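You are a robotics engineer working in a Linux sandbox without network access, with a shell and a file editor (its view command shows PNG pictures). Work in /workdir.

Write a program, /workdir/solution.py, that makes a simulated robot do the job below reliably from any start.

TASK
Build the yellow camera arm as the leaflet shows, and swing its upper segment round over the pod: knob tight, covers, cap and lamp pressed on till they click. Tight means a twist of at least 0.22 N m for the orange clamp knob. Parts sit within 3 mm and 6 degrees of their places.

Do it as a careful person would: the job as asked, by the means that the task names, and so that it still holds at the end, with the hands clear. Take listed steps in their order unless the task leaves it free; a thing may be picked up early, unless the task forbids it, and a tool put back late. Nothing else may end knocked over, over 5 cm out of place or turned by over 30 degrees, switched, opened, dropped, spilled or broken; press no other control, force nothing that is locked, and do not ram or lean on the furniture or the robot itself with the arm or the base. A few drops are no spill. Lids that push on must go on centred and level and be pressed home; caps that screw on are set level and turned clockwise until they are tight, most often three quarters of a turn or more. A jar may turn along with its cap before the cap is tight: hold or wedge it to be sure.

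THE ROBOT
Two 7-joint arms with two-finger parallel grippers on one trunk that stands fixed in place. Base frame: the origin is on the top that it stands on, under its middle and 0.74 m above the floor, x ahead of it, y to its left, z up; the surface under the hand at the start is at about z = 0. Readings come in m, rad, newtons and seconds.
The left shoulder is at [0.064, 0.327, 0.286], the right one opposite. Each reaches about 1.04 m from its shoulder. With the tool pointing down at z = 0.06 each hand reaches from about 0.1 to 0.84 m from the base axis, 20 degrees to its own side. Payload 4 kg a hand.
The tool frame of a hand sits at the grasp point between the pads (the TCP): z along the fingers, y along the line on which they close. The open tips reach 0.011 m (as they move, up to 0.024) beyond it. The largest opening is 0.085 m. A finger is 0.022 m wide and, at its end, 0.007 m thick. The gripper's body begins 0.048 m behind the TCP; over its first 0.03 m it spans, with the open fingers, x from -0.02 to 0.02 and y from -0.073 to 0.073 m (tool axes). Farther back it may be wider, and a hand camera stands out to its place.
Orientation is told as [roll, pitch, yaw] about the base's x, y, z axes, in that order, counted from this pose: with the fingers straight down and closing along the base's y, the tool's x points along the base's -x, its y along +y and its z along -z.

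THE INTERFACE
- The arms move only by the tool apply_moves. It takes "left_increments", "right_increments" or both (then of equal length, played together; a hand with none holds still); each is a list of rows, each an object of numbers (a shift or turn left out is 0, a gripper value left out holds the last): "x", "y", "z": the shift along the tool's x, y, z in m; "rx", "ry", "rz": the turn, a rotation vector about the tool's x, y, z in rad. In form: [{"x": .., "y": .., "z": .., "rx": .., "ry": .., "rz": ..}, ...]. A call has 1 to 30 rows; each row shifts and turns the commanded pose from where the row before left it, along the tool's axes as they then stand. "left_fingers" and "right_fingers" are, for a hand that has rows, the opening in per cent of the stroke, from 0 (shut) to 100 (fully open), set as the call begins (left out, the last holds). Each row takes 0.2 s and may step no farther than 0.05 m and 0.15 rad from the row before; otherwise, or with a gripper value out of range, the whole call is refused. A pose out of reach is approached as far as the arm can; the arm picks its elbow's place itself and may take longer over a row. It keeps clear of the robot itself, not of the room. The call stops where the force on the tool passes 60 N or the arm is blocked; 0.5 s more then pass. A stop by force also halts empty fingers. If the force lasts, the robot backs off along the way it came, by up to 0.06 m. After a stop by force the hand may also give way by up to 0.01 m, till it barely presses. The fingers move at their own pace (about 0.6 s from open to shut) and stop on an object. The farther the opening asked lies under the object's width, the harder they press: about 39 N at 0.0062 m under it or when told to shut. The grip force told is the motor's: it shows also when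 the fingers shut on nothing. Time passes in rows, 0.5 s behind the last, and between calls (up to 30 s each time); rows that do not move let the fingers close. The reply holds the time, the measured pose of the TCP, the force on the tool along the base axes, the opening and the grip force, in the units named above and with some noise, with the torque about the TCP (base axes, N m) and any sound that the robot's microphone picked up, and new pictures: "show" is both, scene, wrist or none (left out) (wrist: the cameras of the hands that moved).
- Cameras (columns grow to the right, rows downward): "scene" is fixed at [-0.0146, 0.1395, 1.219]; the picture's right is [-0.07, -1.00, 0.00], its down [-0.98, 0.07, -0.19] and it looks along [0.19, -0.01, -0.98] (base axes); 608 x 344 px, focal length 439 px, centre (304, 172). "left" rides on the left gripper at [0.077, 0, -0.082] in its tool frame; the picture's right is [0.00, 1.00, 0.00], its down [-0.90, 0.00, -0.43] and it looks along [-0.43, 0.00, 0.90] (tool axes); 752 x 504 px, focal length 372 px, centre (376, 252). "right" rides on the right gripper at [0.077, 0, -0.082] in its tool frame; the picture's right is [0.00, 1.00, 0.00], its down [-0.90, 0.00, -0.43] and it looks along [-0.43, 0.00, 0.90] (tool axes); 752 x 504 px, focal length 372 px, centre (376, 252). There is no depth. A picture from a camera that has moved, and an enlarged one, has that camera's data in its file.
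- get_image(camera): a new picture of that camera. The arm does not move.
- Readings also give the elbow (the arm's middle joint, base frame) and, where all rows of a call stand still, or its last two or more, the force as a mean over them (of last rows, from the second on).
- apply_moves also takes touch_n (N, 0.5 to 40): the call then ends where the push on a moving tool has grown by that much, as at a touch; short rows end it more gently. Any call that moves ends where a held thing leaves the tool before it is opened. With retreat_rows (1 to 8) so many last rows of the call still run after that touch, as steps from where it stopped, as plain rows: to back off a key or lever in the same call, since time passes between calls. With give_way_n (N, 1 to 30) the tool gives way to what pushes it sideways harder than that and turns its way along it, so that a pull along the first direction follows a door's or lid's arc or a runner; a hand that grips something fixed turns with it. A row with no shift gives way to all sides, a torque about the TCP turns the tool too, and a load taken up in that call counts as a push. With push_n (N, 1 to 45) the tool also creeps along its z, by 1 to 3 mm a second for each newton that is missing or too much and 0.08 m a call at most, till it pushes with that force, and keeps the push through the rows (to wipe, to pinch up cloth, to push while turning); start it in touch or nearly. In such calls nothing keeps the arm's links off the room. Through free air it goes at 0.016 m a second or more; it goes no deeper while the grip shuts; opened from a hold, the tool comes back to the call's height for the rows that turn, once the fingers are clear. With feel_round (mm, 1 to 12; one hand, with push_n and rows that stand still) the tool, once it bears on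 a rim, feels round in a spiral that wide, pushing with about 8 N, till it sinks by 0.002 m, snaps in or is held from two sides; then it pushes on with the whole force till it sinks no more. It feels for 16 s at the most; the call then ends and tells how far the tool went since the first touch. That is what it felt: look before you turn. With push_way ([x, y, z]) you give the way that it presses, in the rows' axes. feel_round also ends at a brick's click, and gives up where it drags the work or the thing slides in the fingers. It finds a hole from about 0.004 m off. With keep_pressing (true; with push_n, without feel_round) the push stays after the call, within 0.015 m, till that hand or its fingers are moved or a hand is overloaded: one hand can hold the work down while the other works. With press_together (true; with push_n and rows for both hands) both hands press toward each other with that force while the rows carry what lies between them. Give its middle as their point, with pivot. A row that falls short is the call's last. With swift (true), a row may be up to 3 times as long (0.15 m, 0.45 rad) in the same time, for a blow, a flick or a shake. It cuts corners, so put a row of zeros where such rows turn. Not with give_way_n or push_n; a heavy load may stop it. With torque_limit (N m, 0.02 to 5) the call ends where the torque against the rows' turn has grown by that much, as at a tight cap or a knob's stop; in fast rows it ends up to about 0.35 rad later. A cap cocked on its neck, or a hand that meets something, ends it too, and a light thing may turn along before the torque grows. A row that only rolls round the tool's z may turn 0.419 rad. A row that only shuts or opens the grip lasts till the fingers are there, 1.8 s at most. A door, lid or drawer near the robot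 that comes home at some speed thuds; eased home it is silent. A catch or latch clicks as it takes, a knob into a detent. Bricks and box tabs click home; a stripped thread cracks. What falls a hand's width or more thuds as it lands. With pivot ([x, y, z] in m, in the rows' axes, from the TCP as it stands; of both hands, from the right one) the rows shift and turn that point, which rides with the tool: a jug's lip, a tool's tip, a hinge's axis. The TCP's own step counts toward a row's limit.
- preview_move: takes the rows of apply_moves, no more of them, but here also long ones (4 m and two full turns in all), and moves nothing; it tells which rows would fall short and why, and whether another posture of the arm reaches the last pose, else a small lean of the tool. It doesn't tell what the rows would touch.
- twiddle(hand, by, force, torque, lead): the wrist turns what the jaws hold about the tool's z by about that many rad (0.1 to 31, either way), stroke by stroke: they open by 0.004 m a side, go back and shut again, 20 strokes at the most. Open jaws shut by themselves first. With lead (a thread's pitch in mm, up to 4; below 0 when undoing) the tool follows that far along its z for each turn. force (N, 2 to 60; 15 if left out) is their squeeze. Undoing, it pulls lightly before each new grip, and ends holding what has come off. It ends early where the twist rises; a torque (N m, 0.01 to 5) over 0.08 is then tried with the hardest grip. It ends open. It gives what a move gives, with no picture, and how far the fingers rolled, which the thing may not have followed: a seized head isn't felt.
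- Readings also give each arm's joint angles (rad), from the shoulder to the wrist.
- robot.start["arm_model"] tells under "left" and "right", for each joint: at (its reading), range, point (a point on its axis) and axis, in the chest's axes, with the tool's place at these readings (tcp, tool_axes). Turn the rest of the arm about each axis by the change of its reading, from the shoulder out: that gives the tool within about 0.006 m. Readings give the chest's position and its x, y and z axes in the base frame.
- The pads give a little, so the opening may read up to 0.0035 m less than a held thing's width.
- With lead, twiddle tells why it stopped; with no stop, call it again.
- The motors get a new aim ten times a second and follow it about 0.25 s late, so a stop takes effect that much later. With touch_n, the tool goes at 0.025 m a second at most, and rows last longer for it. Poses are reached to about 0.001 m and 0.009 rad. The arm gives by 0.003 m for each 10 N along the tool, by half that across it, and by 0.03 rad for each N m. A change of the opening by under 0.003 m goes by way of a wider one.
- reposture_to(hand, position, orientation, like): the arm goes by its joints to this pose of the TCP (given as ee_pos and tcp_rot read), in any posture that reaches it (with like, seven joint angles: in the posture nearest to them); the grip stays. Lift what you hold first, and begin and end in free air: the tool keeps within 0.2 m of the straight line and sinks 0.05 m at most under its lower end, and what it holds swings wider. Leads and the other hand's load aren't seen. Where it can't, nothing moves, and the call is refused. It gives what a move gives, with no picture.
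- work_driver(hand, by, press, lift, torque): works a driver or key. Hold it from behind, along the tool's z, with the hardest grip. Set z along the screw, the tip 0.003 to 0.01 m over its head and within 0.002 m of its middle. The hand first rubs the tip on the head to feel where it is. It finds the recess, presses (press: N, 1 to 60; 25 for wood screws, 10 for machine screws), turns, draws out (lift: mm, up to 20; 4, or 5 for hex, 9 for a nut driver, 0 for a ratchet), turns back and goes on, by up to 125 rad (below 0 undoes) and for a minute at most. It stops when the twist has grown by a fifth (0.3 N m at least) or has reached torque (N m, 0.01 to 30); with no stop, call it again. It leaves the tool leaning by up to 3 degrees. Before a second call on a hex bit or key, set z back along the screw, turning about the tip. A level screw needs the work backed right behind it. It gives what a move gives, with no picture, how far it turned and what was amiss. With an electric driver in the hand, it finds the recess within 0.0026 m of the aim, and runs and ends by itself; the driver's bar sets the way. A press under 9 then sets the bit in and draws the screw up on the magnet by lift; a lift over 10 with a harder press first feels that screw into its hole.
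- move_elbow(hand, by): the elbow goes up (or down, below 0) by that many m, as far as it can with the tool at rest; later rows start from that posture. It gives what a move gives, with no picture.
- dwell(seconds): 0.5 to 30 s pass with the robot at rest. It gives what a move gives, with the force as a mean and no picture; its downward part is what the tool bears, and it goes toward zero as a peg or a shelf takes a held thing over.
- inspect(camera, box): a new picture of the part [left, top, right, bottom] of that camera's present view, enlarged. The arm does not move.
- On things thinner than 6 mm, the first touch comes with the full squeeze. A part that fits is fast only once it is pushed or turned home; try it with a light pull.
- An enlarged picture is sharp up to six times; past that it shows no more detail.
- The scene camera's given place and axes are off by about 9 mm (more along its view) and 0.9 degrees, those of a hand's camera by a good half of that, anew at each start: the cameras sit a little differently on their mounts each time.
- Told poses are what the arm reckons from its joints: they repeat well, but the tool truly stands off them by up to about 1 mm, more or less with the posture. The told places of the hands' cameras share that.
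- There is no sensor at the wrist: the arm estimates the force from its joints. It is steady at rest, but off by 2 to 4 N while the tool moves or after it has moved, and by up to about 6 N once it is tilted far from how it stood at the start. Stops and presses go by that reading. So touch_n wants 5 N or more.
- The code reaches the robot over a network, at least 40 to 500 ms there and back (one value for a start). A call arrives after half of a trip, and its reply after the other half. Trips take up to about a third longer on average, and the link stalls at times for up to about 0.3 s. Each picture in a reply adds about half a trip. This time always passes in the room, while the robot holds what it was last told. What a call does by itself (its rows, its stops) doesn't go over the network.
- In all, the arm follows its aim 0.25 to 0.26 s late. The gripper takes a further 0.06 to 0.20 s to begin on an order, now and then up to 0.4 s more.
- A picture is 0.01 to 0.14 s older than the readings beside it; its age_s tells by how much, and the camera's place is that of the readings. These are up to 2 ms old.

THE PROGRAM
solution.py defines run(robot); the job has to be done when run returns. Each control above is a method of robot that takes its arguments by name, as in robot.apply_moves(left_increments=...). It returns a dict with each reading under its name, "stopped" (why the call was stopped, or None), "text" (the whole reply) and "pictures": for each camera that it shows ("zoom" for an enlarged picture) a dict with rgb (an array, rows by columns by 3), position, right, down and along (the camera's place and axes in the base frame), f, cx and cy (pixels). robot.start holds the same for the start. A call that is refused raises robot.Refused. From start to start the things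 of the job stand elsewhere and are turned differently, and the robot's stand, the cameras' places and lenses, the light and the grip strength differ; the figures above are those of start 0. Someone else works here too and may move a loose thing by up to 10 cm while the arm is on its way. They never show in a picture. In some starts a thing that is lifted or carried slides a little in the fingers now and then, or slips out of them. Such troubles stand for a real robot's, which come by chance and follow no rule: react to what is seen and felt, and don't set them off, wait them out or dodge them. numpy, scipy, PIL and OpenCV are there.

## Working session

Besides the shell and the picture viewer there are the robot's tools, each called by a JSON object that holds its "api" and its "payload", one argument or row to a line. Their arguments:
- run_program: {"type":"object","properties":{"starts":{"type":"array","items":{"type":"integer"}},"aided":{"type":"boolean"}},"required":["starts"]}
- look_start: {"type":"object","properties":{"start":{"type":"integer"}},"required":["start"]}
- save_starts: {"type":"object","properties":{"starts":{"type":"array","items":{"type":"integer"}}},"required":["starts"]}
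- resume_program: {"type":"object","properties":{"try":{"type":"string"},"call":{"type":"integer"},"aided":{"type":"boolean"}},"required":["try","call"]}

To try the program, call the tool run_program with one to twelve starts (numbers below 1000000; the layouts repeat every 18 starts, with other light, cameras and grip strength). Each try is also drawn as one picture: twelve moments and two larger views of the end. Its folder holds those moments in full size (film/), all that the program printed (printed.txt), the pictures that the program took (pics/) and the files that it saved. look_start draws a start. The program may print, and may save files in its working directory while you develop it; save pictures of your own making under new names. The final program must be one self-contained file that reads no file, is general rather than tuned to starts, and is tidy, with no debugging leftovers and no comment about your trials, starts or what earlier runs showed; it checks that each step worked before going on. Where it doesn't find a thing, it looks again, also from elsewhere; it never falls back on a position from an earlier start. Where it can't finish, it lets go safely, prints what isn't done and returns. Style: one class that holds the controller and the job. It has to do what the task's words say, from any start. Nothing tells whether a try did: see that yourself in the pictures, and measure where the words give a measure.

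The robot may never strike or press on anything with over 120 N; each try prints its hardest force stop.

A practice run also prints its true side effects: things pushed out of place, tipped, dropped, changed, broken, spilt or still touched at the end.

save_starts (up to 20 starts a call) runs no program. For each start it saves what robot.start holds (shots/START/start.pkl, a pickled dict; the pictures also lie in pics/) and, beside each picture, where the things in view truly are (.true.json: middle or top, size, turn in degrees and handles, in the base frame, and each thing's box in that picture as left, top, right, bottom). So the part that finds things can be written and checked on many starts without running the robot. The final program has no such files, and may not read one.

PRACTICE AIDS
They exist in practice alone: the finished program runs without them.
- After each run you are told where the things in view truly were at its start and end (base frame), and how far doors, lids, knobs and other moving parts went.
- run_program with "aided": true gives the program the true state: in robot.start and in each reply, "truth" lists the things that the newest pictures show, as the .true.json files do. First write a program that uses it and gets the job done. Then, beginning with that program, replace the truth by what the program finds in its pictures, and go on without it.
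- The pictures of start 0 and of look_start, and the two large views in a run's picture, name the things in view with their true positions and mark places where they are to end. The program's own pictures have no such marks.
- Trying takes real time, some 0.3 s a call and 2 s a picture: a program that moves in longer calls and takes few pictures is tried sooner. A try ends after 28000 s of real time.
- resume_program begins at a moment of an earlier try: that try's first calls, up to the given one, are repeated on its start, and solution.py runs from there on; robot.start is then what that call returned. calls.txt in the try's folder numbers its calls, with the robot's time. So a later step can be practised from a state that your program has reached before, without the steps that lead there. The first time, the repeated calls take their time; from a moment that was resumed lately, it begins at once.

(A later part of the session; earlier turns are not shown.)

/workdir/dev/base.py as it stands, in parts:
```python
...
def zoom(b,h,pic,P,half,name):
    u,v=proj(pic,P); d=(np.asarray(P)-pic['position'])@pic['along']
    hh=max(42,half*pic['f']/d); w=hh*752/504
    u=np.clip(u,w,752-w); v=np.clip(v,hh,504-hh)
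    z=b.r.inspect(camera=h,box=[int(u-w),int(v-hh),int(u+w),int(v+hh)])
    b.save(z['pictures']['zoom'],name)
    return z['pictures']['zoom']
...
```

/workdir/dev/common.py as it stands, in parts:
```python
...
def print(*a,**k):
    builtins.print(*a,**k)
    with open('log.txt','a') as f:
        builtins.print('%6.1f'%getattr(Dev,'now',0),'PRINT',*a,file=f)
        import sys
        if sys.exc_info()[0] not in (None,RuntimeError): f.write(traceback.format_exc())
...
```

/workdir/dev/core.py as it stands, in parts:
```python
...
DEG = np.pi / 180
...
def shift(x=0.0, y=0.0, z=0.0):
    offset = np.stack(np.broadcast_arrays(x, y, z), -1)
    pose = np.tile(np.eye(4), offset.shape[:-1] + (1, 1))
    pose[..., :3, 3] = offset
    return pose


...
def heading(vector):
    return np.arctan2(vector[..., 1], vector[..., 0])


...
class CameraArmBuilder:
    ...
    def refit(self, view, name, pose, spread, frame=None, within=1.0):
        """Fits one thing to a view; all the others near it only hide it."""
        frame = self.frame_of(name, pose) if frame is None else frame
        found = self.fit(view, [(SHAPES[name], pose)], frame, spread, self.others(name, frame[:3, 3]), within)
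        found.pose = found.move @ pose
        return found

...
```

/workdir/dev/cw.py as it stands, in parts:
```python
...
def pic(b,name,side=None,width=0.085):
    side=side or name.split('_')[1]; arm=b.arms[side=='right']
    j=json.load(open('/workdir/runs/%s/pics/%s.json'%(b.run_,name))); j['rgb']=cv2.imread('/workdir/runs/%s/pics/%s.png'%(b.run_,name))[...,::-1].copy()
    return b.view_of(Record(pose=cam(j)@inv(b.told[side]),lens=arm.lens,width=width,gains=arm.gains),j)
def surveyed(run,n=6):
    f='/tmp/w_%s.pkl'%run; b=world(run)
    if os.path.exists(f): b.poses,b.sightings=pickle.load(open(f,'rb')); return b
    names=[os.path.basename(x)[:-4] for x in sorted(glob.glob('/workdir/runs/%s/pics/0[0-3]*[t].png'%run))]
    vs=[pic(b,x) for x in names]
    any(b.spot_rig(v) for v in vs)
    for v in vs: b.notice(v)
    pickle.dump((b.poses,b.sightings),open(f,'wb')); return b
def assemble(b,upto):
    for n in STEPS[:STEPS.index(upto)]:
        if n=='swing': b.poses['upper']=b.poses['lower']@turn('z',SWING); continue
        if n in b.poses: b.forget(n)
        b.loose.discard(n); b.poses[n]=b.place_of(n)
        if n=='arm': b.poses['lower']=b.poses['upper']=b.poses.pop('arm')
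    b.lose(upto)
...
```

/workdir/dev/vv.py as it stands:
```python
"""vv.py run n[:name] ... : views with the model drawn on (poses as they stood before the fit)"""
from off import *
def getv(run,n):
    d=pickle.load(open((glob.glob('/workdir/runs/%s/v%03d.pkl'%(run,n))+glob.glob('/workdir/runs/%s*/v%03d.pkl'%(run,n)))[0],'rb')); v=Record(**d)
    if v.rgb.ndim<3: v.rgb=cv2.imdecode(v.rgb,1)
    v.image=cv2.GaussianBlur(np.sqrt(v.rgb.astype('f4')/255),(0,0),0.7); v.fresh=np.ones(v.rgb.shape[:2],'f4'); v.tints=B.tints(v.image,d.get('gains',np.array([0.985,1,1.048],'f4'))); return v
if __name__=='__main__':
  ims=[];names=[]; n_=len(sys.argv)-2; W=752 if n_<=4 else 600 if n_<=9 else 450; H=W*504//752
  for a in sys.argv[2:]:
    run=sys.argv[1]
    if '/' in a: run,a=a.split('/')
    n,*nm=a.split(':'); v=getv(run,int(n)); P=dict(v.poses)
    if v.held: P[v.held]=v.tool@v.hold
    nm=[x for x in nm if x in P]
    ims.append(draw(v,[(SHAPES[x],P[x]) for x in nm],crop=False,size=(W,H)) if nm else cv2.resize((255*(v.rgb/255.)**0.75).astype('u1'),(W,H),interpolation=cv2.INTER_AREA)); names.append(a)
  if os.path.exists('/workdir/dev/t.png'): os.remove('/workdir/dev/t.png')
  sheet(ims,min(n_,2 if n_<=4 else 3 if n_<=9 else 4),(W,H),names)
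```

```bash
cd /workdir/dev; cat src/40_edges.py; grep -n "PARTS = " -A32 src/20_shapes.py
```

```text
    # ---- Pictures

    def view_of(self, arm, picture):
        image = cv2.GaussianBlur(np.sqrt(picture['rgb'].astype('f4') / 255), (0, 0), 0.7)
        return Record(pose=arm.pose @ arm.lens, f=picture['f'], centre=np.array([picture['cx'], picture['cy']]) - 0.5,
                      rgb=picture['rgb'], image=image, tints=self.tints(image, arm.gains), tool=arm.pose,
                      fresh=np.ones(image.shape[:2], 'f4'),
                      gripper=GRIPPER_BOXES + (0, arm.width / 2, fingertip(arm.width)))

    def look(self, arm, points=None):
        """A picture from the resting hand: whole, or enlarged to the part that holds these points."""
        self.call('dwell', seconds=0.5)
        if points is None:
            return self.view_of(arm, self.robot.get_image(camera=arm.side)['pictures'][arm.side])
        whole = Record(pose=arm.pose @ arm.lens, f=arm.first_view.f, centre=arm.first_view.centre)
        size = np.array(arm.first_view.rgb.shape[1::-1])
        pixels = np.clip(self.pixels(whole, points), 0, size)
        half = size * min(0.5, np.max((np.ptp(pixels, axis=0) / 2 + 25) / size))
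        middle = np.clip((pixels.min(0) + pixels.max(0)) / 2, half, size - half)
        box = np.round([*(middle - half), *(middle + half)]).astype(int).tolist()
        return self.view_of(arm, self.robot.inspect(camera=arm.side, box=box)['pictures']['zoom'])

    @staticmethod
    def tints(image, gains):
        """Hue, saturation and value of each pixel, without the camera's colour cast."""
        balanced = np.sqrt(np.maximum((image ** 2 + SRGB_OFFSET) * gains - SRGB_OFFSET, 0))
        tints = cv2.cvtColor(balanced, cv2.COLOR_RGB2HSV)
        tints[..., 0] -= 360 * (tints[..., 0] > 300)
        return tints

    @staticmethod
    def painted(view, name):
        """Which pixels have the colour of a thing."""
        return cv2.inRange(view.tints, *COLOURS[name].ranges).astype('f4') / 255

    def balance(self, arm, view):
        """Finds the gains that undo a camera's colour cast: roughly from the grey fingers, then from the mat."""
        levels = view.image ** 2 + SRGB_OFFSET
        spots = self.pixels(view, carry(view.tool, self.hand_balls(arm.width)[:-len(HAND_BALLS), :3])).astype(int)
        columns, rows = spots[np.all((spots >= 0) & (spots < levels.shape[1::-1]), 1)].T
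        arm.gains = np.median(levels[rows, columns, 1:2] / levels[rows, columns], 0)
        for _ in range(3):
            view.tints = self.tints(view.image, arm.gains)
            mat = self.painted(view, 'mat') > 0
            if mat.mean() > 0.04:
                arm.gains = (MAT_COLOUR + SRGB_OFFSET) / np.median(levels[mat], 0)

    @staticmethod
    def pixels(view, points):
        local = (points - view.pose[:3, 3]) @ view.pose[:3, :3]
        return view.centre + view.f * local[..., :2] / np.maximum(local[..., 2:], 0.01)

    @staticmethod
    def on_level(view, pixels, height):
        """Where the rays through these pixels meet a level plane."""
        rays = (pixels - view.centre) / view.f @ view.pose[:3, :2].T + view.pose[:3, 2]
        return view.pose[:3, 3] + rays * (height - view.pose[2, 3]) / np.minimum(rays[..., 2:], -0.01)

    def in_sight(self, view, points, border=3):
        """Whether points are in the picture and not behind the gripper."""
        pixels = self.pixels(view, points)
        framed = np.all((pixels > border) & (pixels < np.array(view.rgb.shape[1::-1]) - border), -1)
        eye = carry(inv(view.tool), view.pose[:3, 3])[0] * (1, 0, 1)
        rays = carry(inv(view.tool), points) - eye
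        rays[..., 1] = abs(rays[..., 1]) + 1e-9
        for corners in view.gripper:
            one, other = (corners[0] - eye) / rays, (corners[1] - eye) / rays
            enters, leaves = np.minimum(one, other).max(-1), np.maximum(one, other).min(-1)
            framed &= (enters > leaves) | (enters > 0.99) | (leaves < 0)
        return framed

    # ---- Fitting shapes to the edges in pictures

    @staticmethod
    def inside(shape, points):
        filled = np.zeros(points.shape[:-1], bool)
        for s in shape:
            near = np.nonzero((points[..., 2] > s.low) & (points[..., 2] < s.high))
            local = points[near] - s.at
            nearest = np.clip(local[:, :2] + abs(local[:, 1:2]) * (s.taper, 0), -s.core, s.core)
            radial = np.maximum(norm(local[:, :2] - nearest, axis=1) - s.taper * nearest[:, 0], 0)
            hit = s.section[((local[:, 2] - s.low) / GRAIN + 0.5).astype(int),
                            np.minimum(radial / GRAIN + (0 if s.hollow else 1.5), s.section.shape[1] - 1).astype(int)]
            filled[near] = filled[near] & ~hit if s.hollow else filled[near] | hit
        return filled

    @staticmethod
    def contours(s, eye, spacing):
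        """Points and directions along the sharp edges and the outline of one solid, seen from `eye`."""
        def shares(length):
            count = int(round(length / spacing))
            return (np.arange(count) + 0.5) / max(count, 1)

        sides = np.diff(s.profile, axis=0, append=s.profile[:1])
        normals = sides[:, ::-1] * (1, -1) / norm(sides, axis=1, keepdims=True)
        corners = np.array([(1, 1), (-1, 1), (-1, -1), (1, -1)]) * s.core
        bounds = np.arange(5) * np.pi / 2 + np.array([0, 1, 0, -1, 0]) * np.arcsin(s.taper)
        eye = eye - s.at
        found = []
        for (radius, height), side, normal, before in zip(s.profile, sides, normals, np.roll(normals, 1, 0)):
            if radius == 0:
                continue
            angles, centres = [], []
            for corner, following, first, last in zip(corners, np.roll(corners, -1, 0), bounds, bounds[1:]):
                arc, straight = shares(radius * np.pi / 2), shares(norm(following - corner))
                angles += [first + arc * (last - first), last + 0 * straight]
                centres += [corner + 0 * arc[:, None], corner + straight[:, None] * (following - corner)]
                away, here = eye[:2] - corner, radius + s.taper * corner[0]
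                if abs(normal[0]) < 0.2:
                    continue
                cosine = (here - normal[1] * (eye[2] - height) / normal[0]) / (norm(away) + 1e-9)
                for angle in heading(away) + np.array([1, -1]) * np.arccos(cosine) if abs(cosine) < 1 else ():
                    if first <= angle % (2 * np.pi) < last:
                        out, along = np.array([np.cos(angle), np.sin(angle)]), shares(norm(side))[:, None]
                        way = np.array([*side[0] * out, side[1]])
                        found.append(np.hstack([(*(corner + here * out), height) + along * way,
                                                0 * along + way / norm(way)]))
            angles, centres = np.concatenate(angles), np.concatenate(centres)
            out = np.stack([np.cos(angles), np.sin(angles)], 1)
            rim = centres + (radius + s.taper * centres[:, :1]) * out
            sight = np.stack([np.sum((eye[:2] - rim) * out, 1), eye[2] - height + 0 * angles], 1)
            edge = ((sight @ normal) * (sight @ before) < 0) | (normal @ before < 0.8)
            found.append(np.column_stack([rim, height + 0 * angles, -out[:, 1], out[:, 0], 0 * angles])[edge])
        return np.vstack(found) + (*s.at, 0, 0, 0)

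    def edges_from(self, eye, bodies, spacing, hiders=(), wanted=None):
        """Points and directions, in the base frame, along those edges of the bodies that show from `eye`."""
        edges = []
        for shape, pose in bodies:
            local = np.vstack([self.contours(s, carry(inv(pose), eye)[0], spacing) for s in shape])
            edges.append(np.hstack([carry(pose, local[:, :3]), local[:, 3:] @ pose[:3, :3].T]))
        edges = np.vstack(edges)
        edges = edges[wanted(edges[:, :3])] if wanted else edges
        edges = edges[::len(edges) // 1200 + 1]
        toward = (eye - edges[:, :3]) / norm(eye - edges[:, :3], axis=1, keepdims=True)
        rays = edges[:, None, :3] + RAY_STEPS[:, None] * toward[:, None]
        hidden = abs(np.sum(toward * edges[:, 3:], 1)) > 0.97
        for shape, pose in [*bodies, *hiders]:
            hidden |= self.inside(shape, carry(inv(pose), rays)).any(1)
        return edges[~hidden]

    def visible_edges(self, view, bodies, hiders, near):
        """The edges that a view shows within a distance of a point, which `near` pairs."""
        eye = view.pose[:3, 3]
        spacing = np.clip(5 * norm(eye - near[0]) / view.f, 0.001, 0.004)
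        return self.edges_from(eye, bodies, spacing, hiders,
                               lambda points: (norm(points - near[0], axis=1) < near[1]) & self.in_sight(view, points))

    @staticmethod
    def edge_field(image, blur):
        """A complex number for each pixel: up to 1 on a clear edge, with twice the angle of its normal."""
        across, down = (cv2.Sobel(image, cv2.CV_32F, *order, scale=1 / 8) for order in ((1, 0), (0, 1)))
        parts = np.sum(across ** 2 - down ** 2, 2), 2 * np.sum(across * down, 2)
        energy = np.sum(across ** 2 + down ** 2, 2) + 0.03 ** 2
        even, odd = (cv2.GaussianBlur(part / energy, (0, 0), blur) for part in parts)
        return even + np.complex64(1j) * odd

    def picture_edges(self, view, edges, frame):
        """Pixels and normals of edges, and how the pixels move with the six motions of a frame."""
        points = edges[:, :3]
        pixels = self.pixels(view, points)
        along = self.pixels(view, points + 1e-4 * edges[:, 3:]) - pixels
        normals = along[:, ::-1] * (1, -1) / norm(along, axis=1, keepdims=True)
        moved = self.pixels(view, carry(frame @ motion(1e-5 * np.eye(6)) @ inv(frame), points))
        return pixels, normals, np.moveaxis(moved - pixels, 0, -1) / 1e-5

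    @staticmethod
    def nearest_edges(view, pixels, normals, reach):
        """For each pixel the way along its normal to the likeliest edge, and that edge's strength up to 1."""
        offsets = np.arange(-int(4 * reach) - 3, int(4 * reach) + 4) / 2
        spots = pixels[:, None] + offsets[:, None] * normals[:, None]
        colours = sum(cv2.remap(view.image, (spots + side * normals[:, None, ::-1] * (1, -1)).astype('f4'), None,
                                cv2.INTER_LINEAR, borderMode=cv2.BORDER_REPLICATE) for side in (-1.3, 0, 1.3)) / 3
        slope = norm(colours[:, 2:] - colours[:, :-2], axis=2)
        left, peak, right, offsets = slope[:, :-2], slope[:, 1:-1], slope[:, 2:], offsets[2:-2]
        strength = peak ** 2 / (peak ** 2 + 0.025 ** 2) * ((peak >= left) & (peak > right))
        strength *= cv2.remap(view.fresh, spots[:, 2:-2].astype('f4'), None, cv2.INTER_NEAREST, borderValue=1)
        best = np.arange(len(pixels)), (strength * np.exp(-0.5 * (offsets / reach) ** 2)).argmax(1)
        between = (right - left)[best] / np.maximum((2 * peak - left - right)[best], 1e-9) / 4
        return offsets[best[1]] + np.clip(between, -0.25, 0.25), strength[best]

    def search_edges(self, view, edges, frame, spread):
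        """The motion of a frame, within twice its spread, that lays the most edge points on edges."""
        pixels, normals, moves = self.picture_edges(view, edges[::len(edges) // 250 + 1], frame)
        rates = np.sqrt(np.mean(np.sum(moves ** 2, 1), 0))
        ranges, best, expected = 2 * spread * rates, np.zeros(6), np.exp(-2j * heading(normals)).astype('c8')
        while True:
            stride = 1.5
            while np.prod(2 * (ranges // stride) + 1) > 4000:
                stride *= 1.1
            grid = [np.linspace(-r, r, 2 * int(r // stride) + 1) * (r >= stride) for r in ranges]
            steps = best + np.stack(np.meshgrid(*grid), -1).reshape(-1, 6) / rates
            spots = [pixels[:, i].astype('f4') + steps.astype('f4') @ moves[:, i].T.astype('f4') for i in (0, 1)]
            size = view.rgb.shape[1::-1]
            low = [int(np.clip(s.min() - 3, 0, n - 8)) for s, n in zip(spots, size)]
            high = [int(np.clip(s.max() + 4, a + 8, n)) for s, n, a in zip(spots, size, low)]
            field = self.edge_field(view.image[low[1]:high[1], low[0]:high[0]], stride / 2.5)
            u, v = (np.clip(s - a + 0.5, 0, b - a - 1).astype(int) for s, a, b in zip(spots, low, high))
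            scores = np.maximum((field[v, u] * expected).real, 0).mean(1)
            best = steps[np.argmax(scores * (1 - 0.012 * np.sum((steps / np.maximum(spread, 1e-9)) ** 2, 1)))]
            if stride < 2 or np.all(ranges <= 2.2 * stride):
                return best
            ranges = np.minimum(ranges, 2.2 * stride)

    def fit(self, view, bodies, frame, spread, hiders=(), within=1.0):
        """Moves bodies together till their edges lie on those in a view.

        `spread` is the doubt about each of the six motions of `frame`. Only edges `within` that distance of
        the frame count. The result has the move in the base frame and as a step of the frame, the number of
        edge points, and the share of them that found an edge.
        """
        spread, step = np.array(spread, float), np.zeros(6)
        for rough in (True, False):
            start = frame @ motion(step) @ inv(frame)
            near = (start @ frame)[:3, 3], within
            edges = self.visible_edges(view, [(shape, start @ pose) for shape, pose in bodies], hiders, near)
            if len(edges) <= 8:
                return Record(move=np.eye(4), step=np.zeros(6), count=0, support=0.0)
            if rough:
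                step = self.search_edges(view, edges, frame, spread)
        for reach in np.geomspace(2, 0.7, 7):
            move = frame @ motion(step) @ inv(frame) @ inv(start)
            moved = np.hstack([carry(move, edges[:, :3]), edges[:, 3:] @ move[:3, :3].T])
            pixels, normals, moves = self.picture_edges(view, moved, frame)
            gaps, strengths = self.nearest_edges(view, pixels, normals, reach)
            rows = np.einsum('ni,nij->nj', normals, moves) * spread
            weights = 0.3 * strengths * np.exp(-0.5 * (gaps / reach) ** 2)
            pull = rows.T @ (weights * gaps) - step / np.maximum(spread, 1e-9)
            step = step + spread * np.linalg.solve(rows.T * weights @ rows + np.eye(6), pull)
        return Record(move=frame @ motion(step) @ inv(frame), step=step, count=len(gaps),
                      support=np.mean(strengths * (abs(gaps) < 1.2)))

    def calibrate(self, arm, view):
        """Finds where a hand's camera truly sits from the look of its open fingers, and corrects the view."""
        own = Record(**{**vars(view), 'pose': LENS, 'tool': np.eye(4), 'gripper': ()})
        fingers = turn('z', [0, np.pi]) @ shift(0, arm.width / 2, fingertip(arm.width)) @ turn('x', -np.pi / 2)
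        frame, move = shift(z=0.005) @ turn('y', -41 * DEG), np.eye(4)
        for spread in ((7, 7, 8, 0, 0, 0), (0.7, 0.7, 2, 0, 6, 8), (0.5, 0.5, 1, 6, 6, 6)):
            found = self.fit(own, [(FINGER, move @ pose) for pose in fingers], move @ frame, np.array(spread) * MM)
            move = found.move @ move
        if found.support > arm.lens_support:
            arm.lens, arm.lens_support = inv(move) @ LENS, found.support
        view.pose = view.tool @ arm.lens
83:PARTS = {
84-    'pod': part('rig', (-102.2, -229, 8), entry=12, width=50, tips=25, pinch=38, shut_to=46.5),
85-    'ring': part('rig', (0, 0, 80), entry=83, width=50, tips=1.3, drop=16),
86-    'arm': part('rig', (0, -170, 88), entry=75, width=50.8, tips=6, along=110, pinch=29.1, repeats=1),
87-    'pin': part('lower', (225, 0, -14), entry=42, width=18, tips=45, pinch=58),
88-    'washer': part('rig', (0, 0, 138), entry=25, width=37, tips=1.3),
89-    'knob': part('rig', (0, 0, 146), entry=17, width=39, tips=9, pinch=16, proud=8),
90-    'cap': part('upper', (0, 0, 58.2), entry=6, width=36, tips=3.5, pinch=7, proud=1.5),
91-    'short': part('upper', (60, 0, 53), entry=5, width=26, tips=6.6, repeats=2, proud=1.5),
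92-    'long': part('lower', (85, 0, 22.7), entry=5, width=26, tips=6.6, repeats=2, proud=1.5),
93-    'sleeve': part('upper', (118, 0, 36.2), entry=22, width=39, tips=23.3, pinch=26),
94-    'camera': part('sleeve', (0, 0, -16.2), entry=46, width=38, tips=55, pinch=64),
95-    'lamp': part('camera', (0, 0, 81.7), entry=6, width=24, tips=5, pinch=14, proud=1.5),
96-}
97-PARTS['arm'].place = PARTS['arm'].place @ turn('z', 90 * DEG)
98-# The leaflet's order; the swing is checked once more before the knob clamps the yellow arm.
99-STEPS = tuple('pod ring arm pin swing washer swing knob cap short long sleeve camera lamp'.split())
100-CLICKING = ('cap', 'short', 'long', 'lamp')
101-# Where fingertips press on a part: along it, its height there, and their opening.
102-PRESS_SPOTS = {name: MM * np.array(spot) for name, spot in dict(
103-    arm=(172, 49.6, 22), cap=(0, 14.4, 6), short=(0, 12.3, 3), long=(0, 12.3, 3), lamp=(0, 25.9, 3)).items()}
104-BORE = 170 * MM
105-SWING = 120 * DEG
106-PITCH = 1.25 * MM
107-# Tilts of the hand: the last serves only to turn a part over, and the heavy yellow arm takes only the first three.
108-TILTS = np.array([0, 15, -15, 30, -30, 45, -40, 58]) * DEG
109-# In a tight spot the hand may come turned and rolled against a part, which the pads then bring into line.
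110-SKEWS = sorted(((yaw * DEG, roll * DEG) for yaw in (0, 20, -20, 40, -40) for roll in (0, 13, -13)), key=norm)
```

```bash
cd /workdir/dev; grep -n "def refit" -A42 src/50_finding.py; grep -n "def follow_up" -A14 src/50_finding.py;  grep -n "def place_of" -A14 src/50_finding.py; cat ../runs/046_start243/pics/163_zoom.json; ls ../shots | tr '\n' ' '
```

```text
126:    def refit(self, view, name, pose, spread, frame=None, within=1.0):
127-        """Fits one thing to a view; all the others near it only hide it."""
128-        frame = self.frame_of(name, pose) if frame is None else frame
129-        found = self.fit(view, [(SHAPES[name], pose)], frame, spread, self.others(name, frame[:3, 3]), within)
130-        found.pose = found.move @ pose
131-        return found
132-
133-    def follow_up(self, view, name, pose, spread, wide, frame, within=1.0):
134-        """Fits a thing near where it was; if that is poor, a `wide` search tells whether it has been shifted."""
135-        found = self.refit(view, name, pose, spread, frame, within)
136-        if found.support > 0.55:
137-            return found
138-        rough = self.refit(view, name, pose, wide, frame, within)
139-        farther = self.refit(view, name, rough.pose, 1.3 * np.array(spread), frame, within)
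140-        return farther if farther.support > found.support + 0.08 else found
141-
142-    def likeliest_rest(self, view, name, pose):
143-        """Of all the ways in which a part may rest where it was seen, the one that explains the most edges."""
144-        middle = self.bounds(name, pose).mean(0)
145-        spot = shift(*middle[:2], self.floor_under(middle)) @ turn('z', heading(pose[:, 0]))
146-        poses = [spot @ turn('z', yaw * DEG) @ self.template(name, lean).rest
147-                 for lean in (0, *TUMBLES[name]) for yaw in range(0, 360, 24 if lean % 180 else 360)]
148-        yaw_doubts = [0.12 * self.lies(each) + 0.03 * PARTS[name].oblong for each in poses]
149-        fits = [self.refit(view, name, each, (0.004, 0.004, 0.001, 0, 0, yaw)) for each, yaw in zip(poses, yaw_doubts)]
150-        return max(fits, key=lambda found: found.count * (found.support - 0.35)).pose
151-
152-    def unexplained(self, view, name):
153-        """A view without the edges of all known things but one."""
154-        known = np.zeros(view.fresh.shape, 'f4')
155-        for other in self.poses.keys() - {name}:
156-            points = self.edges_from(view.pose[:3, 3], [(SHAPES[other], self.poses[other])], 0.002)[:, :3]
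157-            columns, rows = np.round(self.pixels(view, points[self.in_sight(view, points)])).astype(int).T
158-            known[rows, columns] = 1
159-        known = cv2.dilate(known, cv2.getStructuringElement(cv2.MORPH_ELLIPSE, (7, 7)))
160-        return Record(**{**vars(view), 'fresh': 1 - known})
161-
162-    def place_of(self, name):
163-        return self.poses[PARTS[name].base] @ PARTS[name].place
164-
165-    def at_place(self, name):
166-        """Whether a part stands upright in the mouth of its place, at whatever depth."""
167-        offset = (self.poses[name] - self.place_of(name))[:3, 3]
168-        return self.poses[name][2, 2] > 0.99 and norm(offset[:2]) < 0.005 and -0.005 < offset[2] < PARTS[name].entry
133:    def follow_up(self, view, name, pose, spread, wide, frame, within=1.0):
134-        """Fits a thing near where it was; if that is poor, a `wide` search tells whether it has been shifted."""
135-        found = self.refit(view, name, pose, spread, frame, within)
136-        if found.support > 0.55:
137-            return found
138-        rough = self.refit(view, name, pose, wide, frame, within)
139-        farther = self.refit(view, name, rough.pose, 1.3 * np.array(spread), frame, within)
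140-        return farther if farther.support > found.support + 0.08 else found
141-
142-    def likeliest_rest(self, view, name, pose):
143-        """Of all the ways in which a part may rest where it was seen, the one that explains the most edges."""
144-        middle = self.bounds(name, pose).mean(0)
145-        spot = shift(*middle[:2], self.floor_under(middle)) @ turn('z', heading(pose[:, 0]))
146-        poses = [spot @ turn('z', yaw * DEG) @ self.template(name, lean).rest
147-                 for lean in (0, *TUMBLES[name]) for yaw in range(0, 360, 24 if lean % 180 else 360)]
162:    def place_of(self, name):
163-        return self.poses[PARTS[name].base] @ PARTS[name].place
164-
165-    def at_place(self, name):
166-        """Whether a part stands upright in the mouth of its place, at whatever depth."""
167-        offset = (self.poses[name] - self.place_of(name))[:3, 3]
168-        return self.poses[name][2, 2] > 0.99 and norm(offset[:2]) < 0.005 and -0.005 < offset[2] < PARTS[name].entry
169-
170-    def yellow_patch(self, view):
171-        """The pixels of the largest yellow patch in a view, if it is larger than a drawing on the leaflet."""
172-        yellow = cv2.morphologyEx(self.painted(view, 'arm').astype(np.uint8), cv2.MORPH_OPEN, np.ones((5, 5), np.uint8))
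173-        yellow = cv2.morphologyEx(yellow, cv2.MORPH_CLOSE, np.ones((11, 11), np.uint8))
174-        _, labels, figures, _ = cv2.connectedComponentsWithStats(yellow)
175-        areas = figures[:, cv2.CC_STAT_AREA] * (np.arange(len(figures)) > 0)
176-        return (labels == areas.argmax()) & (areas.max() > (0.07 * view.f / view.pose[2, 3]) ** 2)
{"position": [0.4544, -0.1285, 0.2921], "right": [0.9666, -0.2563, -0.0006], "down": [-0.2315, -0.8742, 0.4268], "along": [-0.1099, -0.4124, -0.9044], "f": 477.2, "cx": 384.3, "cy": 322.8, "age_s": 0.021}0 1 10 11 12 13 14 15 16 17 2 200 201 202 203 204 205 206 207 208 209 210 211 212 213 214 215 216 217 218 219 220 221 222 223 224 225 226 227 228 229 230 231 232 233 234 235 3 4 5 6 7 8 9 
```

{"api": "save_starts", "payload": {
  "starts": [236,237,238,239,240,241,242,243,244,245,246,247]
}}

```text
shots/236: start.pkl, pics/000_scene.true.json, pics/000_right.true.json, pics/000_left.true.json
shots/237: start.pkl, pics/000_scene.true.json, pics/000_right.true.json, pics/000_left.true.json
shots/238: start.pkl, pics/000_scene.true.json, pics/000_right.true.json, pics/000_left.true.json
shots/239: start.pkl, pics/000_scene.true.json, pics/000_right.true.json, pics/000_left.true.json
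shots/240: start.pkl, pics/000_scene.true.json, pics/000_right.true.json, pics/000_left.true.json
shots/241: start.pkl, pics/000_scene.true.json, pics/000_right.true.json, pics/000_left.true.json
shots/242: start.pkl, pics/000_scene.true.json, pics/000_right.true.json, pics/000_left.true.json
shots/243: start.pkl, pics/000_scene.true.json, pics/000_right.true.json, pics/000_left.true.json
shots/244: start.pkl, pics/000_scene.true.json, pics/000_right.true.json, pics/000_left.true.json
shots/245: start.pkl, pics/000_scene.true.json, pics/000_right.true.json, pics/000_left.true.json
shots/246: start.pkl, pics/000_scene.true.json, pics/000_right.true.json, pics/000_left.true.json
shots/247: start.pkl, pics/000_scene.true.json, pics/000_right.true.json, pics/000_left.true.json
```

```bash
cd /workdir/dev; cat > g1.py <<'EOF'
from cw import *
import sys
def side_of(b,run,name):
    # which hand took a zoom: compare f ratio impossible; use position vs last known -> try both, return both
    return ('left','right')
run=sys.argv[1]
b=surveyed(run); assemble(b,'washer')
rig=b.poses['rig']; print('rig',rig[:3,3],heading(rig[:,0])/DEG,'pod',b.poses['pod'][:3,3])
low0,up0=b.poses['lower'].copy(),b.poses['upper'].copy()
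names=[os.path.basename(x)[:-4] for x in sorted(glob.glob('/workdir/runs/%s/pics/*zoom.png'%run))]
post=shift(*rig[:3,3])
for n in names:
    if int(n[:3])<int(sys.argv[2]): continue
    out=[]
    for side in ('left','right'):
        v=pic(b,n,side,0.05)
        s=''
        for part,p0 in (('lower',low0),('upper',up0)):
            try: f=b.refit(v,part,p0,(0.003,0.003,0.0005,0,0,0.015))
            except Exception as e: continue
            if f.count>60 and f.support>0.45:
                tip=(lambda p:(p@shift(0.118))[:3,3]) if part=='upper' else (lambda p:p[:3,3])
                a=(heading(tip(f.pose)-rig[:3,3])-heading(tip(p0)-rig[:3,3]))/DEG
                s+=' %s sup %.2f n%d about post %+.2f own %+.2f;'%(part,f.support,f.count,a,f.step[5]/DEG)
        out.append(side[0]+':'+s)
    print(n,' | '.join(out),flush=True)
EOF
timeout 300 python3 g1.py 046_start243 130
```

```text
rig [0.34 0.01 0.  ] 44.928805991251664 pod [ 0.43 -0.22  0.01]
131_zoom l: | r:
138_zoom l: | r:
144_zoom l: lower sup 0.63 n526 about post -0.04 own -0.63; | r: lower sup 0.63 n524 about post -0.13 own -0.63;
154_zoom l: upper sup 0.84 n441 about post +0.40 own -0.37; | r: upper sup 0.83 n446 about post +0.72 own -0.51;
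163_zoom l: upper sup 0.81 n449 about post +0.40 own -0.14; | r: upper sup 0.83 n450 about post +0.72 own -0.27;
173_zoom l: upper sup 0.81 n447 about post +0.44 own +0.04; | r: upper sup 0.82 n450 about post +0.76 own -0.06;
185_zoom l: | r:
193_zoom l: lower sup 0.56 n361 about post +0.57 own +0.34; | r: lower sup 0.60 n373 about post +0.96 own +0.35;
200_zoom l: | r: lower sup 0.46 n417 about post +0.88 own +0.25;
204_zoom l: upper sup 0.82 n448 about post +0.30 own +0.49; | r: upper sup 0.85 n451 about post +0.57 own +0.37;
211_zoom l: | r:
220_zoom l: | r:
270_zoom l: | r: lower sup 0.47 n385 about post +0.58 own -0.12;
277_zoom l: | r:
286_zoom l: lower sup 0.46 n128 about post -0.45 own -0.26; upper sup 0.53 n476 about post -0.07 own -0.20; | r: upper sup 0.48 n482 about post +0.03 own -0.31;
293_zoom l: upper sup 0.56 n436 about post -0.08 own -0.37; | r:
299_zoom l: | r:
307_zoom l: | r: upper sup 0.48 n506 about post +0.20 own +0.05;
323_zoom l: | r:
327_zoom l: | r: upper sup 0.52 n439 about post +1.53 own +1.49;
336_zoom l: | r: upper sup 0.52 n443 about post +1.17 own +0.63;
345_zoom l: | r: upper sup 0.52 n445 about post +0.95 own +0.39;
353_zoom l: | r:
361_zoom l: | r:
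367_zoom l: | r:
373_zoom l: | r:
381_zoom l: upper sup 0.51 n429 about post +0.96 own +0.27; | r: upper sup 0.49 n430 about post +0.86 own +0.38;
387_zoom l: | r:
391_zoom l: | r:
399_zoom l: upper sup 0.48 n380 about post +1.28 own +1.21; | r: upper sup 0.49 n399 about post +1.28 own +1.08;
405_zoom l: | r: upper sup 0.48 n623 about post +1.40 own +1.50;
412_zoom l: | r:
421_zoom l: | r:
429_zoom l: | r:
```

```bash
cd /workdir/dev; sed -n 226,380p ../runs/046_start243/calls.txt | awk '{printf "%s:%s:%s  ", $1,$2,substr($4,1,5)}'; echo; cat sh2.py; python3 sh2.py 4 046_start243:277,286,293,299,307,323,327,336,345,353,361,367
```

```text
226:625.3:inspe  227:626.9:apply  228:629.4:repos  229:632.1:repos  230:636.2:repos  231:643.2:apply  232:644.6:dwell  233:644.9:inspe  234:646.4:apply  235:648.0:apply  236:650.0:apply  237:651.7:apply  238:653.2:apply  239:655.2:apply  240:656.5:dwell  241:656.9:inspe  242:658.7:apply  243:661.0:apply  244:663.4:apply  245:665.3:apply  246:667.1:apply  247:668.5:dwell  248:668.9:inspe  249:670.4:apply  250:676.8:apply  251:683.7:apply  252:685.1:apply  253:686.5:dwell  254:686.8:inspe  255:688.3:apply  256:690.0:apply  257:691.4:apply  258:692.9:apply  259:696.6:repos  260:697.9:dwell  261:698.3:inspe  262:700.2:apply  263:702.2:apply  264:704.7:apply  265:707.1:apply  266:716.3:apply  267:718.0:apply  268:719.9:apply  269:721.0:apply  270:722.4:apply  271:724.1:apply  272:726.7:apply  273:728.2:apply  274:729.5:apply  275:730.8:dwell  276:731.2:inspe  277:732.7:apply  278:733.9:apply  279:735.3:dwell  280:735.6:inspe  281:737.5:apply  282:738.9:apply  283:740.6:apply  284:742.3:apply  285:743.9:apply  286:745.0:apply  287:746.1:apply  288:747.4:dwell  289:747.8:inspe  290:749.6:apply  291:751.1:apply  292:752.7:apply  293:754.4:apply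  294:756.1:apply  295:757.1:apply  296:758.2:apply  297:759.5:dwell  298:759.9:inspe  299:761.5:apply  300:765.2:repos  301:769.0:repos  302:775.5:apply  303:777.1:apply  304:778.5:dwell  305:778.8:inspe  306:780.3:apply  307:782.0:apply  308:783.4:apply  309:785.1:apply  310:786.4:apply  311:792.6:repos  312:794.0:dwell  313:794.3:inspe  314:797.0:apply  315:799.0:apply  316:800.9:apply  317:803.4:apply  318:804.8:dwell  319:805.1:inspe  320:806.7:apply  321:809.6:apply  322:811.0:apply  323:812.3:dwell  324:812.6:inspe  325:814.2:apply  326:815.8:apply  327:817.5:apply  328:819.1:apply  329:821.4:apply  330:822.6:apply  331:824.0:dwell  332:824.4:inspe  333:826.2:apply  334:829.5:apply  335:831.2:apply  336:833.2:apply  337:834.6:dwell  338:834.9:inspe  339:836.8:apply  340:839.7:apply  341:841.0:dwell  342:841.4:inspe  343:842.9:apply  344:844.5:apply  345:846.4:apply  346:848.1:apply  347:851.3:apply  348:852.6:dwell  349:853.0:inspe  350:854.9:apply  351:859.7:apply  352:861.4:apply  353:863.8:apply  354:865.1:dwell  355:865.5:inspe  356:867.3:apply  357:873.7:apply  358:877.2:repos  359:880.6:repos  360:881.9:apply  361:883.2:dwell  362:883.6:inspe  363:885.1:apply  364:886.7:apply  365:888.2:apply  366:889.8:apply  367:891.1:apply  368:893.0:apply  369:894.2:apply  370:895.6:dwell  371:895.9:inspe  372:897.8:apply  373:899.8:apply  374:902.2:apply  375:904.8:apply  376:906.8:apply  377:908.1:dwell  378:908.4:inspe  379:912.2:repos  380:915.7:repos  
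import sys,glob,cv2,numpy as np,os
cols=int(sys.argv[1]); W=1500//cols; H=W*2//3; ims=[]
for a in sys.argv[2:]:
  run,ns=a.split(':')
  for n in ns.split(','):
    f=glob.glob('/workdir/runs/%s/pics/%03d_*.png'%(run,int(n)))[0]
    im=cv2.imread(f); s=min(W/im.shape[1],H/im.shape[0]); im=cv2.resize(im,None,fx=s,fy=s,interpolation=cv2.INTER_AREA)
    c=np.zeros((H,W,3),np.uint8); c[:im.shape[0],:im.shape[1]]=im[:H,:W]; cv2.putText(c,run[-3:]+' '+os.path.basename(f)[:-4],(4,16),0,0.55,(0,255,255),2); ims.append(c)
while len(ims)%cols: ims.append(ims[0]*0)
cv2.imwrite('/workdir/dev/t.png',np.vstack([np.hstack(ims[i:i+cols]) for i in range(0,len(ims),cols)]))
```

View /workdir/dev/t.png

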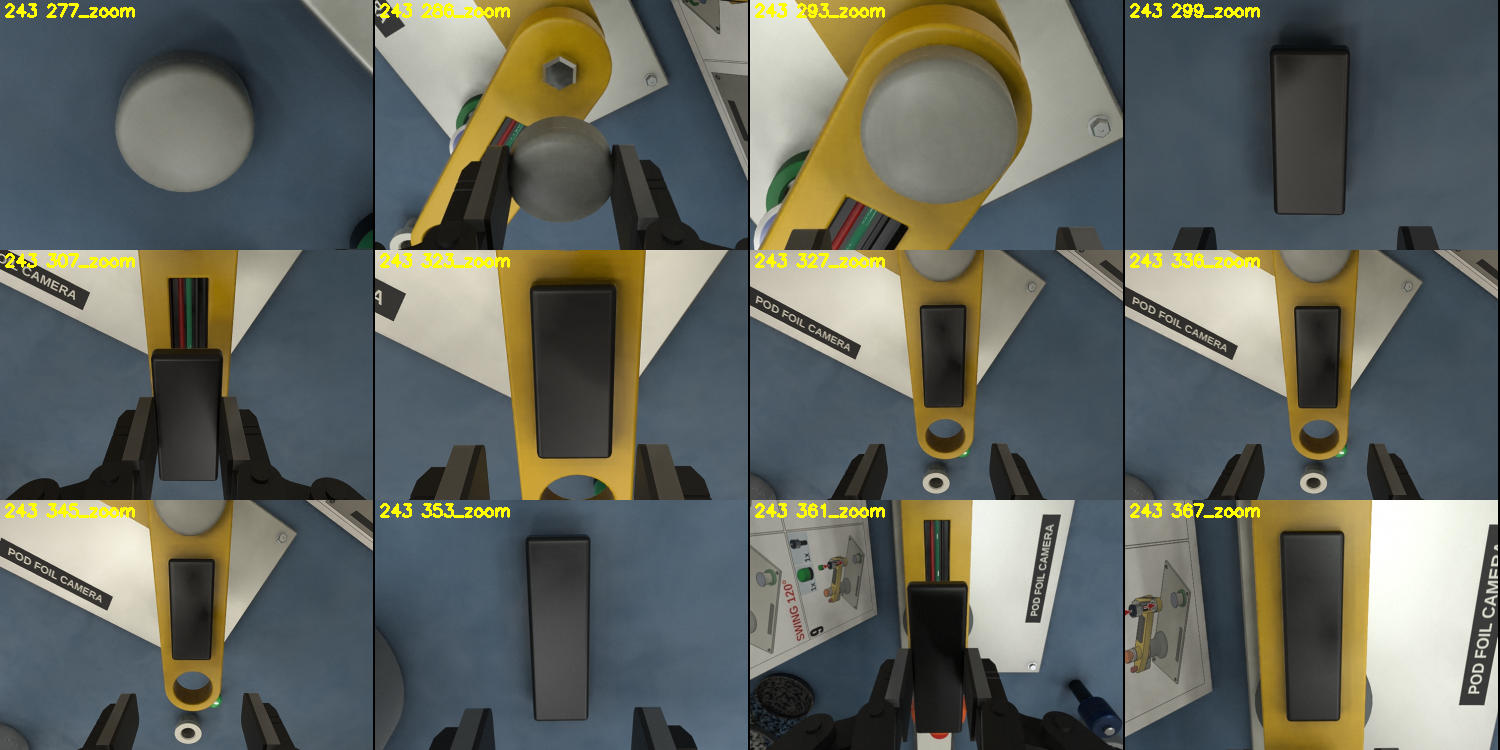

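```bash
cd /workdir; for s in 238 239 240 242 245; do echo == $s; cat runs/046_start$s/printed.txt; tail -1 runs/046_start$s/calls.txt; done; ls runs/046_start242/pics | grep png | tr '\n' ' '
```

```text
== 238
Trouble: the short slipped out of the fingers.
Trouble: the short is not where it was seen.
Trouble: the short was missed.
Trouble: the short was out of reach.
Trouble: the short is not where it was seen.
Trouble: the short was out of reach.
Trouble: the camera slipped out of the fingers.
The camera arm is built.
547 1499.8 s reposture_to
== 239
Trouble: the arm does not show in its place.
Trouble: the pin slipped out of the fingers.
Trouble: the washer slipped out of the fingers.
The camera arm is built.
503 1142.2 s apply_moves
== 240
Trouble: the arm is not where it was seen.
The camera arm is built.
349 759.0 s reposture_to
== 242
Trouble: the washer slipped out of the fingers.
Trouble: the washer is not where it was seen.
Trouble: the washer is not where it was seen.
Trouble: the washer is not where it was seen.
Trouble: the washer is not where it was seen.
Trouble: the washer is not where it was seen.
Trouble: the washer is not where it was seen.
Trouble: the washer was missed.
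Trouble: the washer did not go in.
Trouble: the long slipped out of the fingers.
The camera arm is built.
606 1520.8 s reposture_to
== 245
Trouble: the arm slipped out of the fingers.
The camera arm is built.
372 876.9 s reposture_to
000_left.png 000_right.png 000_scene.png 007_left.png 011_left.png 015_left.png 019_left.png 030_right.png 042_zoom.png 052_zoom.png 060_zoom.png 067_zoom.png 077_zoom.png 084_zoom.png 090_zoom.png 099_zoom.png 106_zoom.png 111_zoom.png 116_zoom.png 122_zoom.png 135_left.png 138_zoom.png 143_zoom.png 153_zoom.png 160_zoom.png 166_zoom.png 176_zoom.png 181_zoom.png 192_left.png 196_left.png 199_left.png 204_zoom.png 208_left.png 212_left.png 216_zoom.png 221_left.png 224_left.png 229_zoom.png 233_left.png 236_left.png 241_zoom.png 245_left.png 249_left.png 252_left.png 256_left.png 259_left.png 262_left.png 266_left.png 271_right.png 277_left.png 283_right.png 287_right.png 293_left.png 303_zoom.png 307_right.png 316_left.png 319_left.png 323_left.png 326_left.png 329_left.png 332_left.png 336_left.png 339_left.png 348_right.png 351_right.png 356_left.png 362_zoom.png 365_right.png 368_right.png 371_right.png 374_right.png 378_right.png 381_right.png 384_right.png 387_right.png 392_zoom.png 401_right.png 404_right.png 408_zoom.png 417_zoom.png 427_zoom.png 431_zoom.png 438_zoom.png 442_zoom.png 447_zoom.png 453_zoom.png 463_right.png 467_zoom.png 471_zoom.png 479_zoom.png 523_zoom.png 529_zoom.png 536_zoom.png 543_zoom.png 548_zoom.png 556_zoom.png 562_zoom.png 570_zoom.png 581_left.png 584_zoom.png 588_zoom.png 596_zoom.png 602_zoom.png 606_zoom.png 616_zoom.png 624_zoom.png 630_zoom.png 634_zoom.png 641_zoom.png 647_zoom.png 651_zoom.png 660_zoom.png 666_zoom.png 
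```

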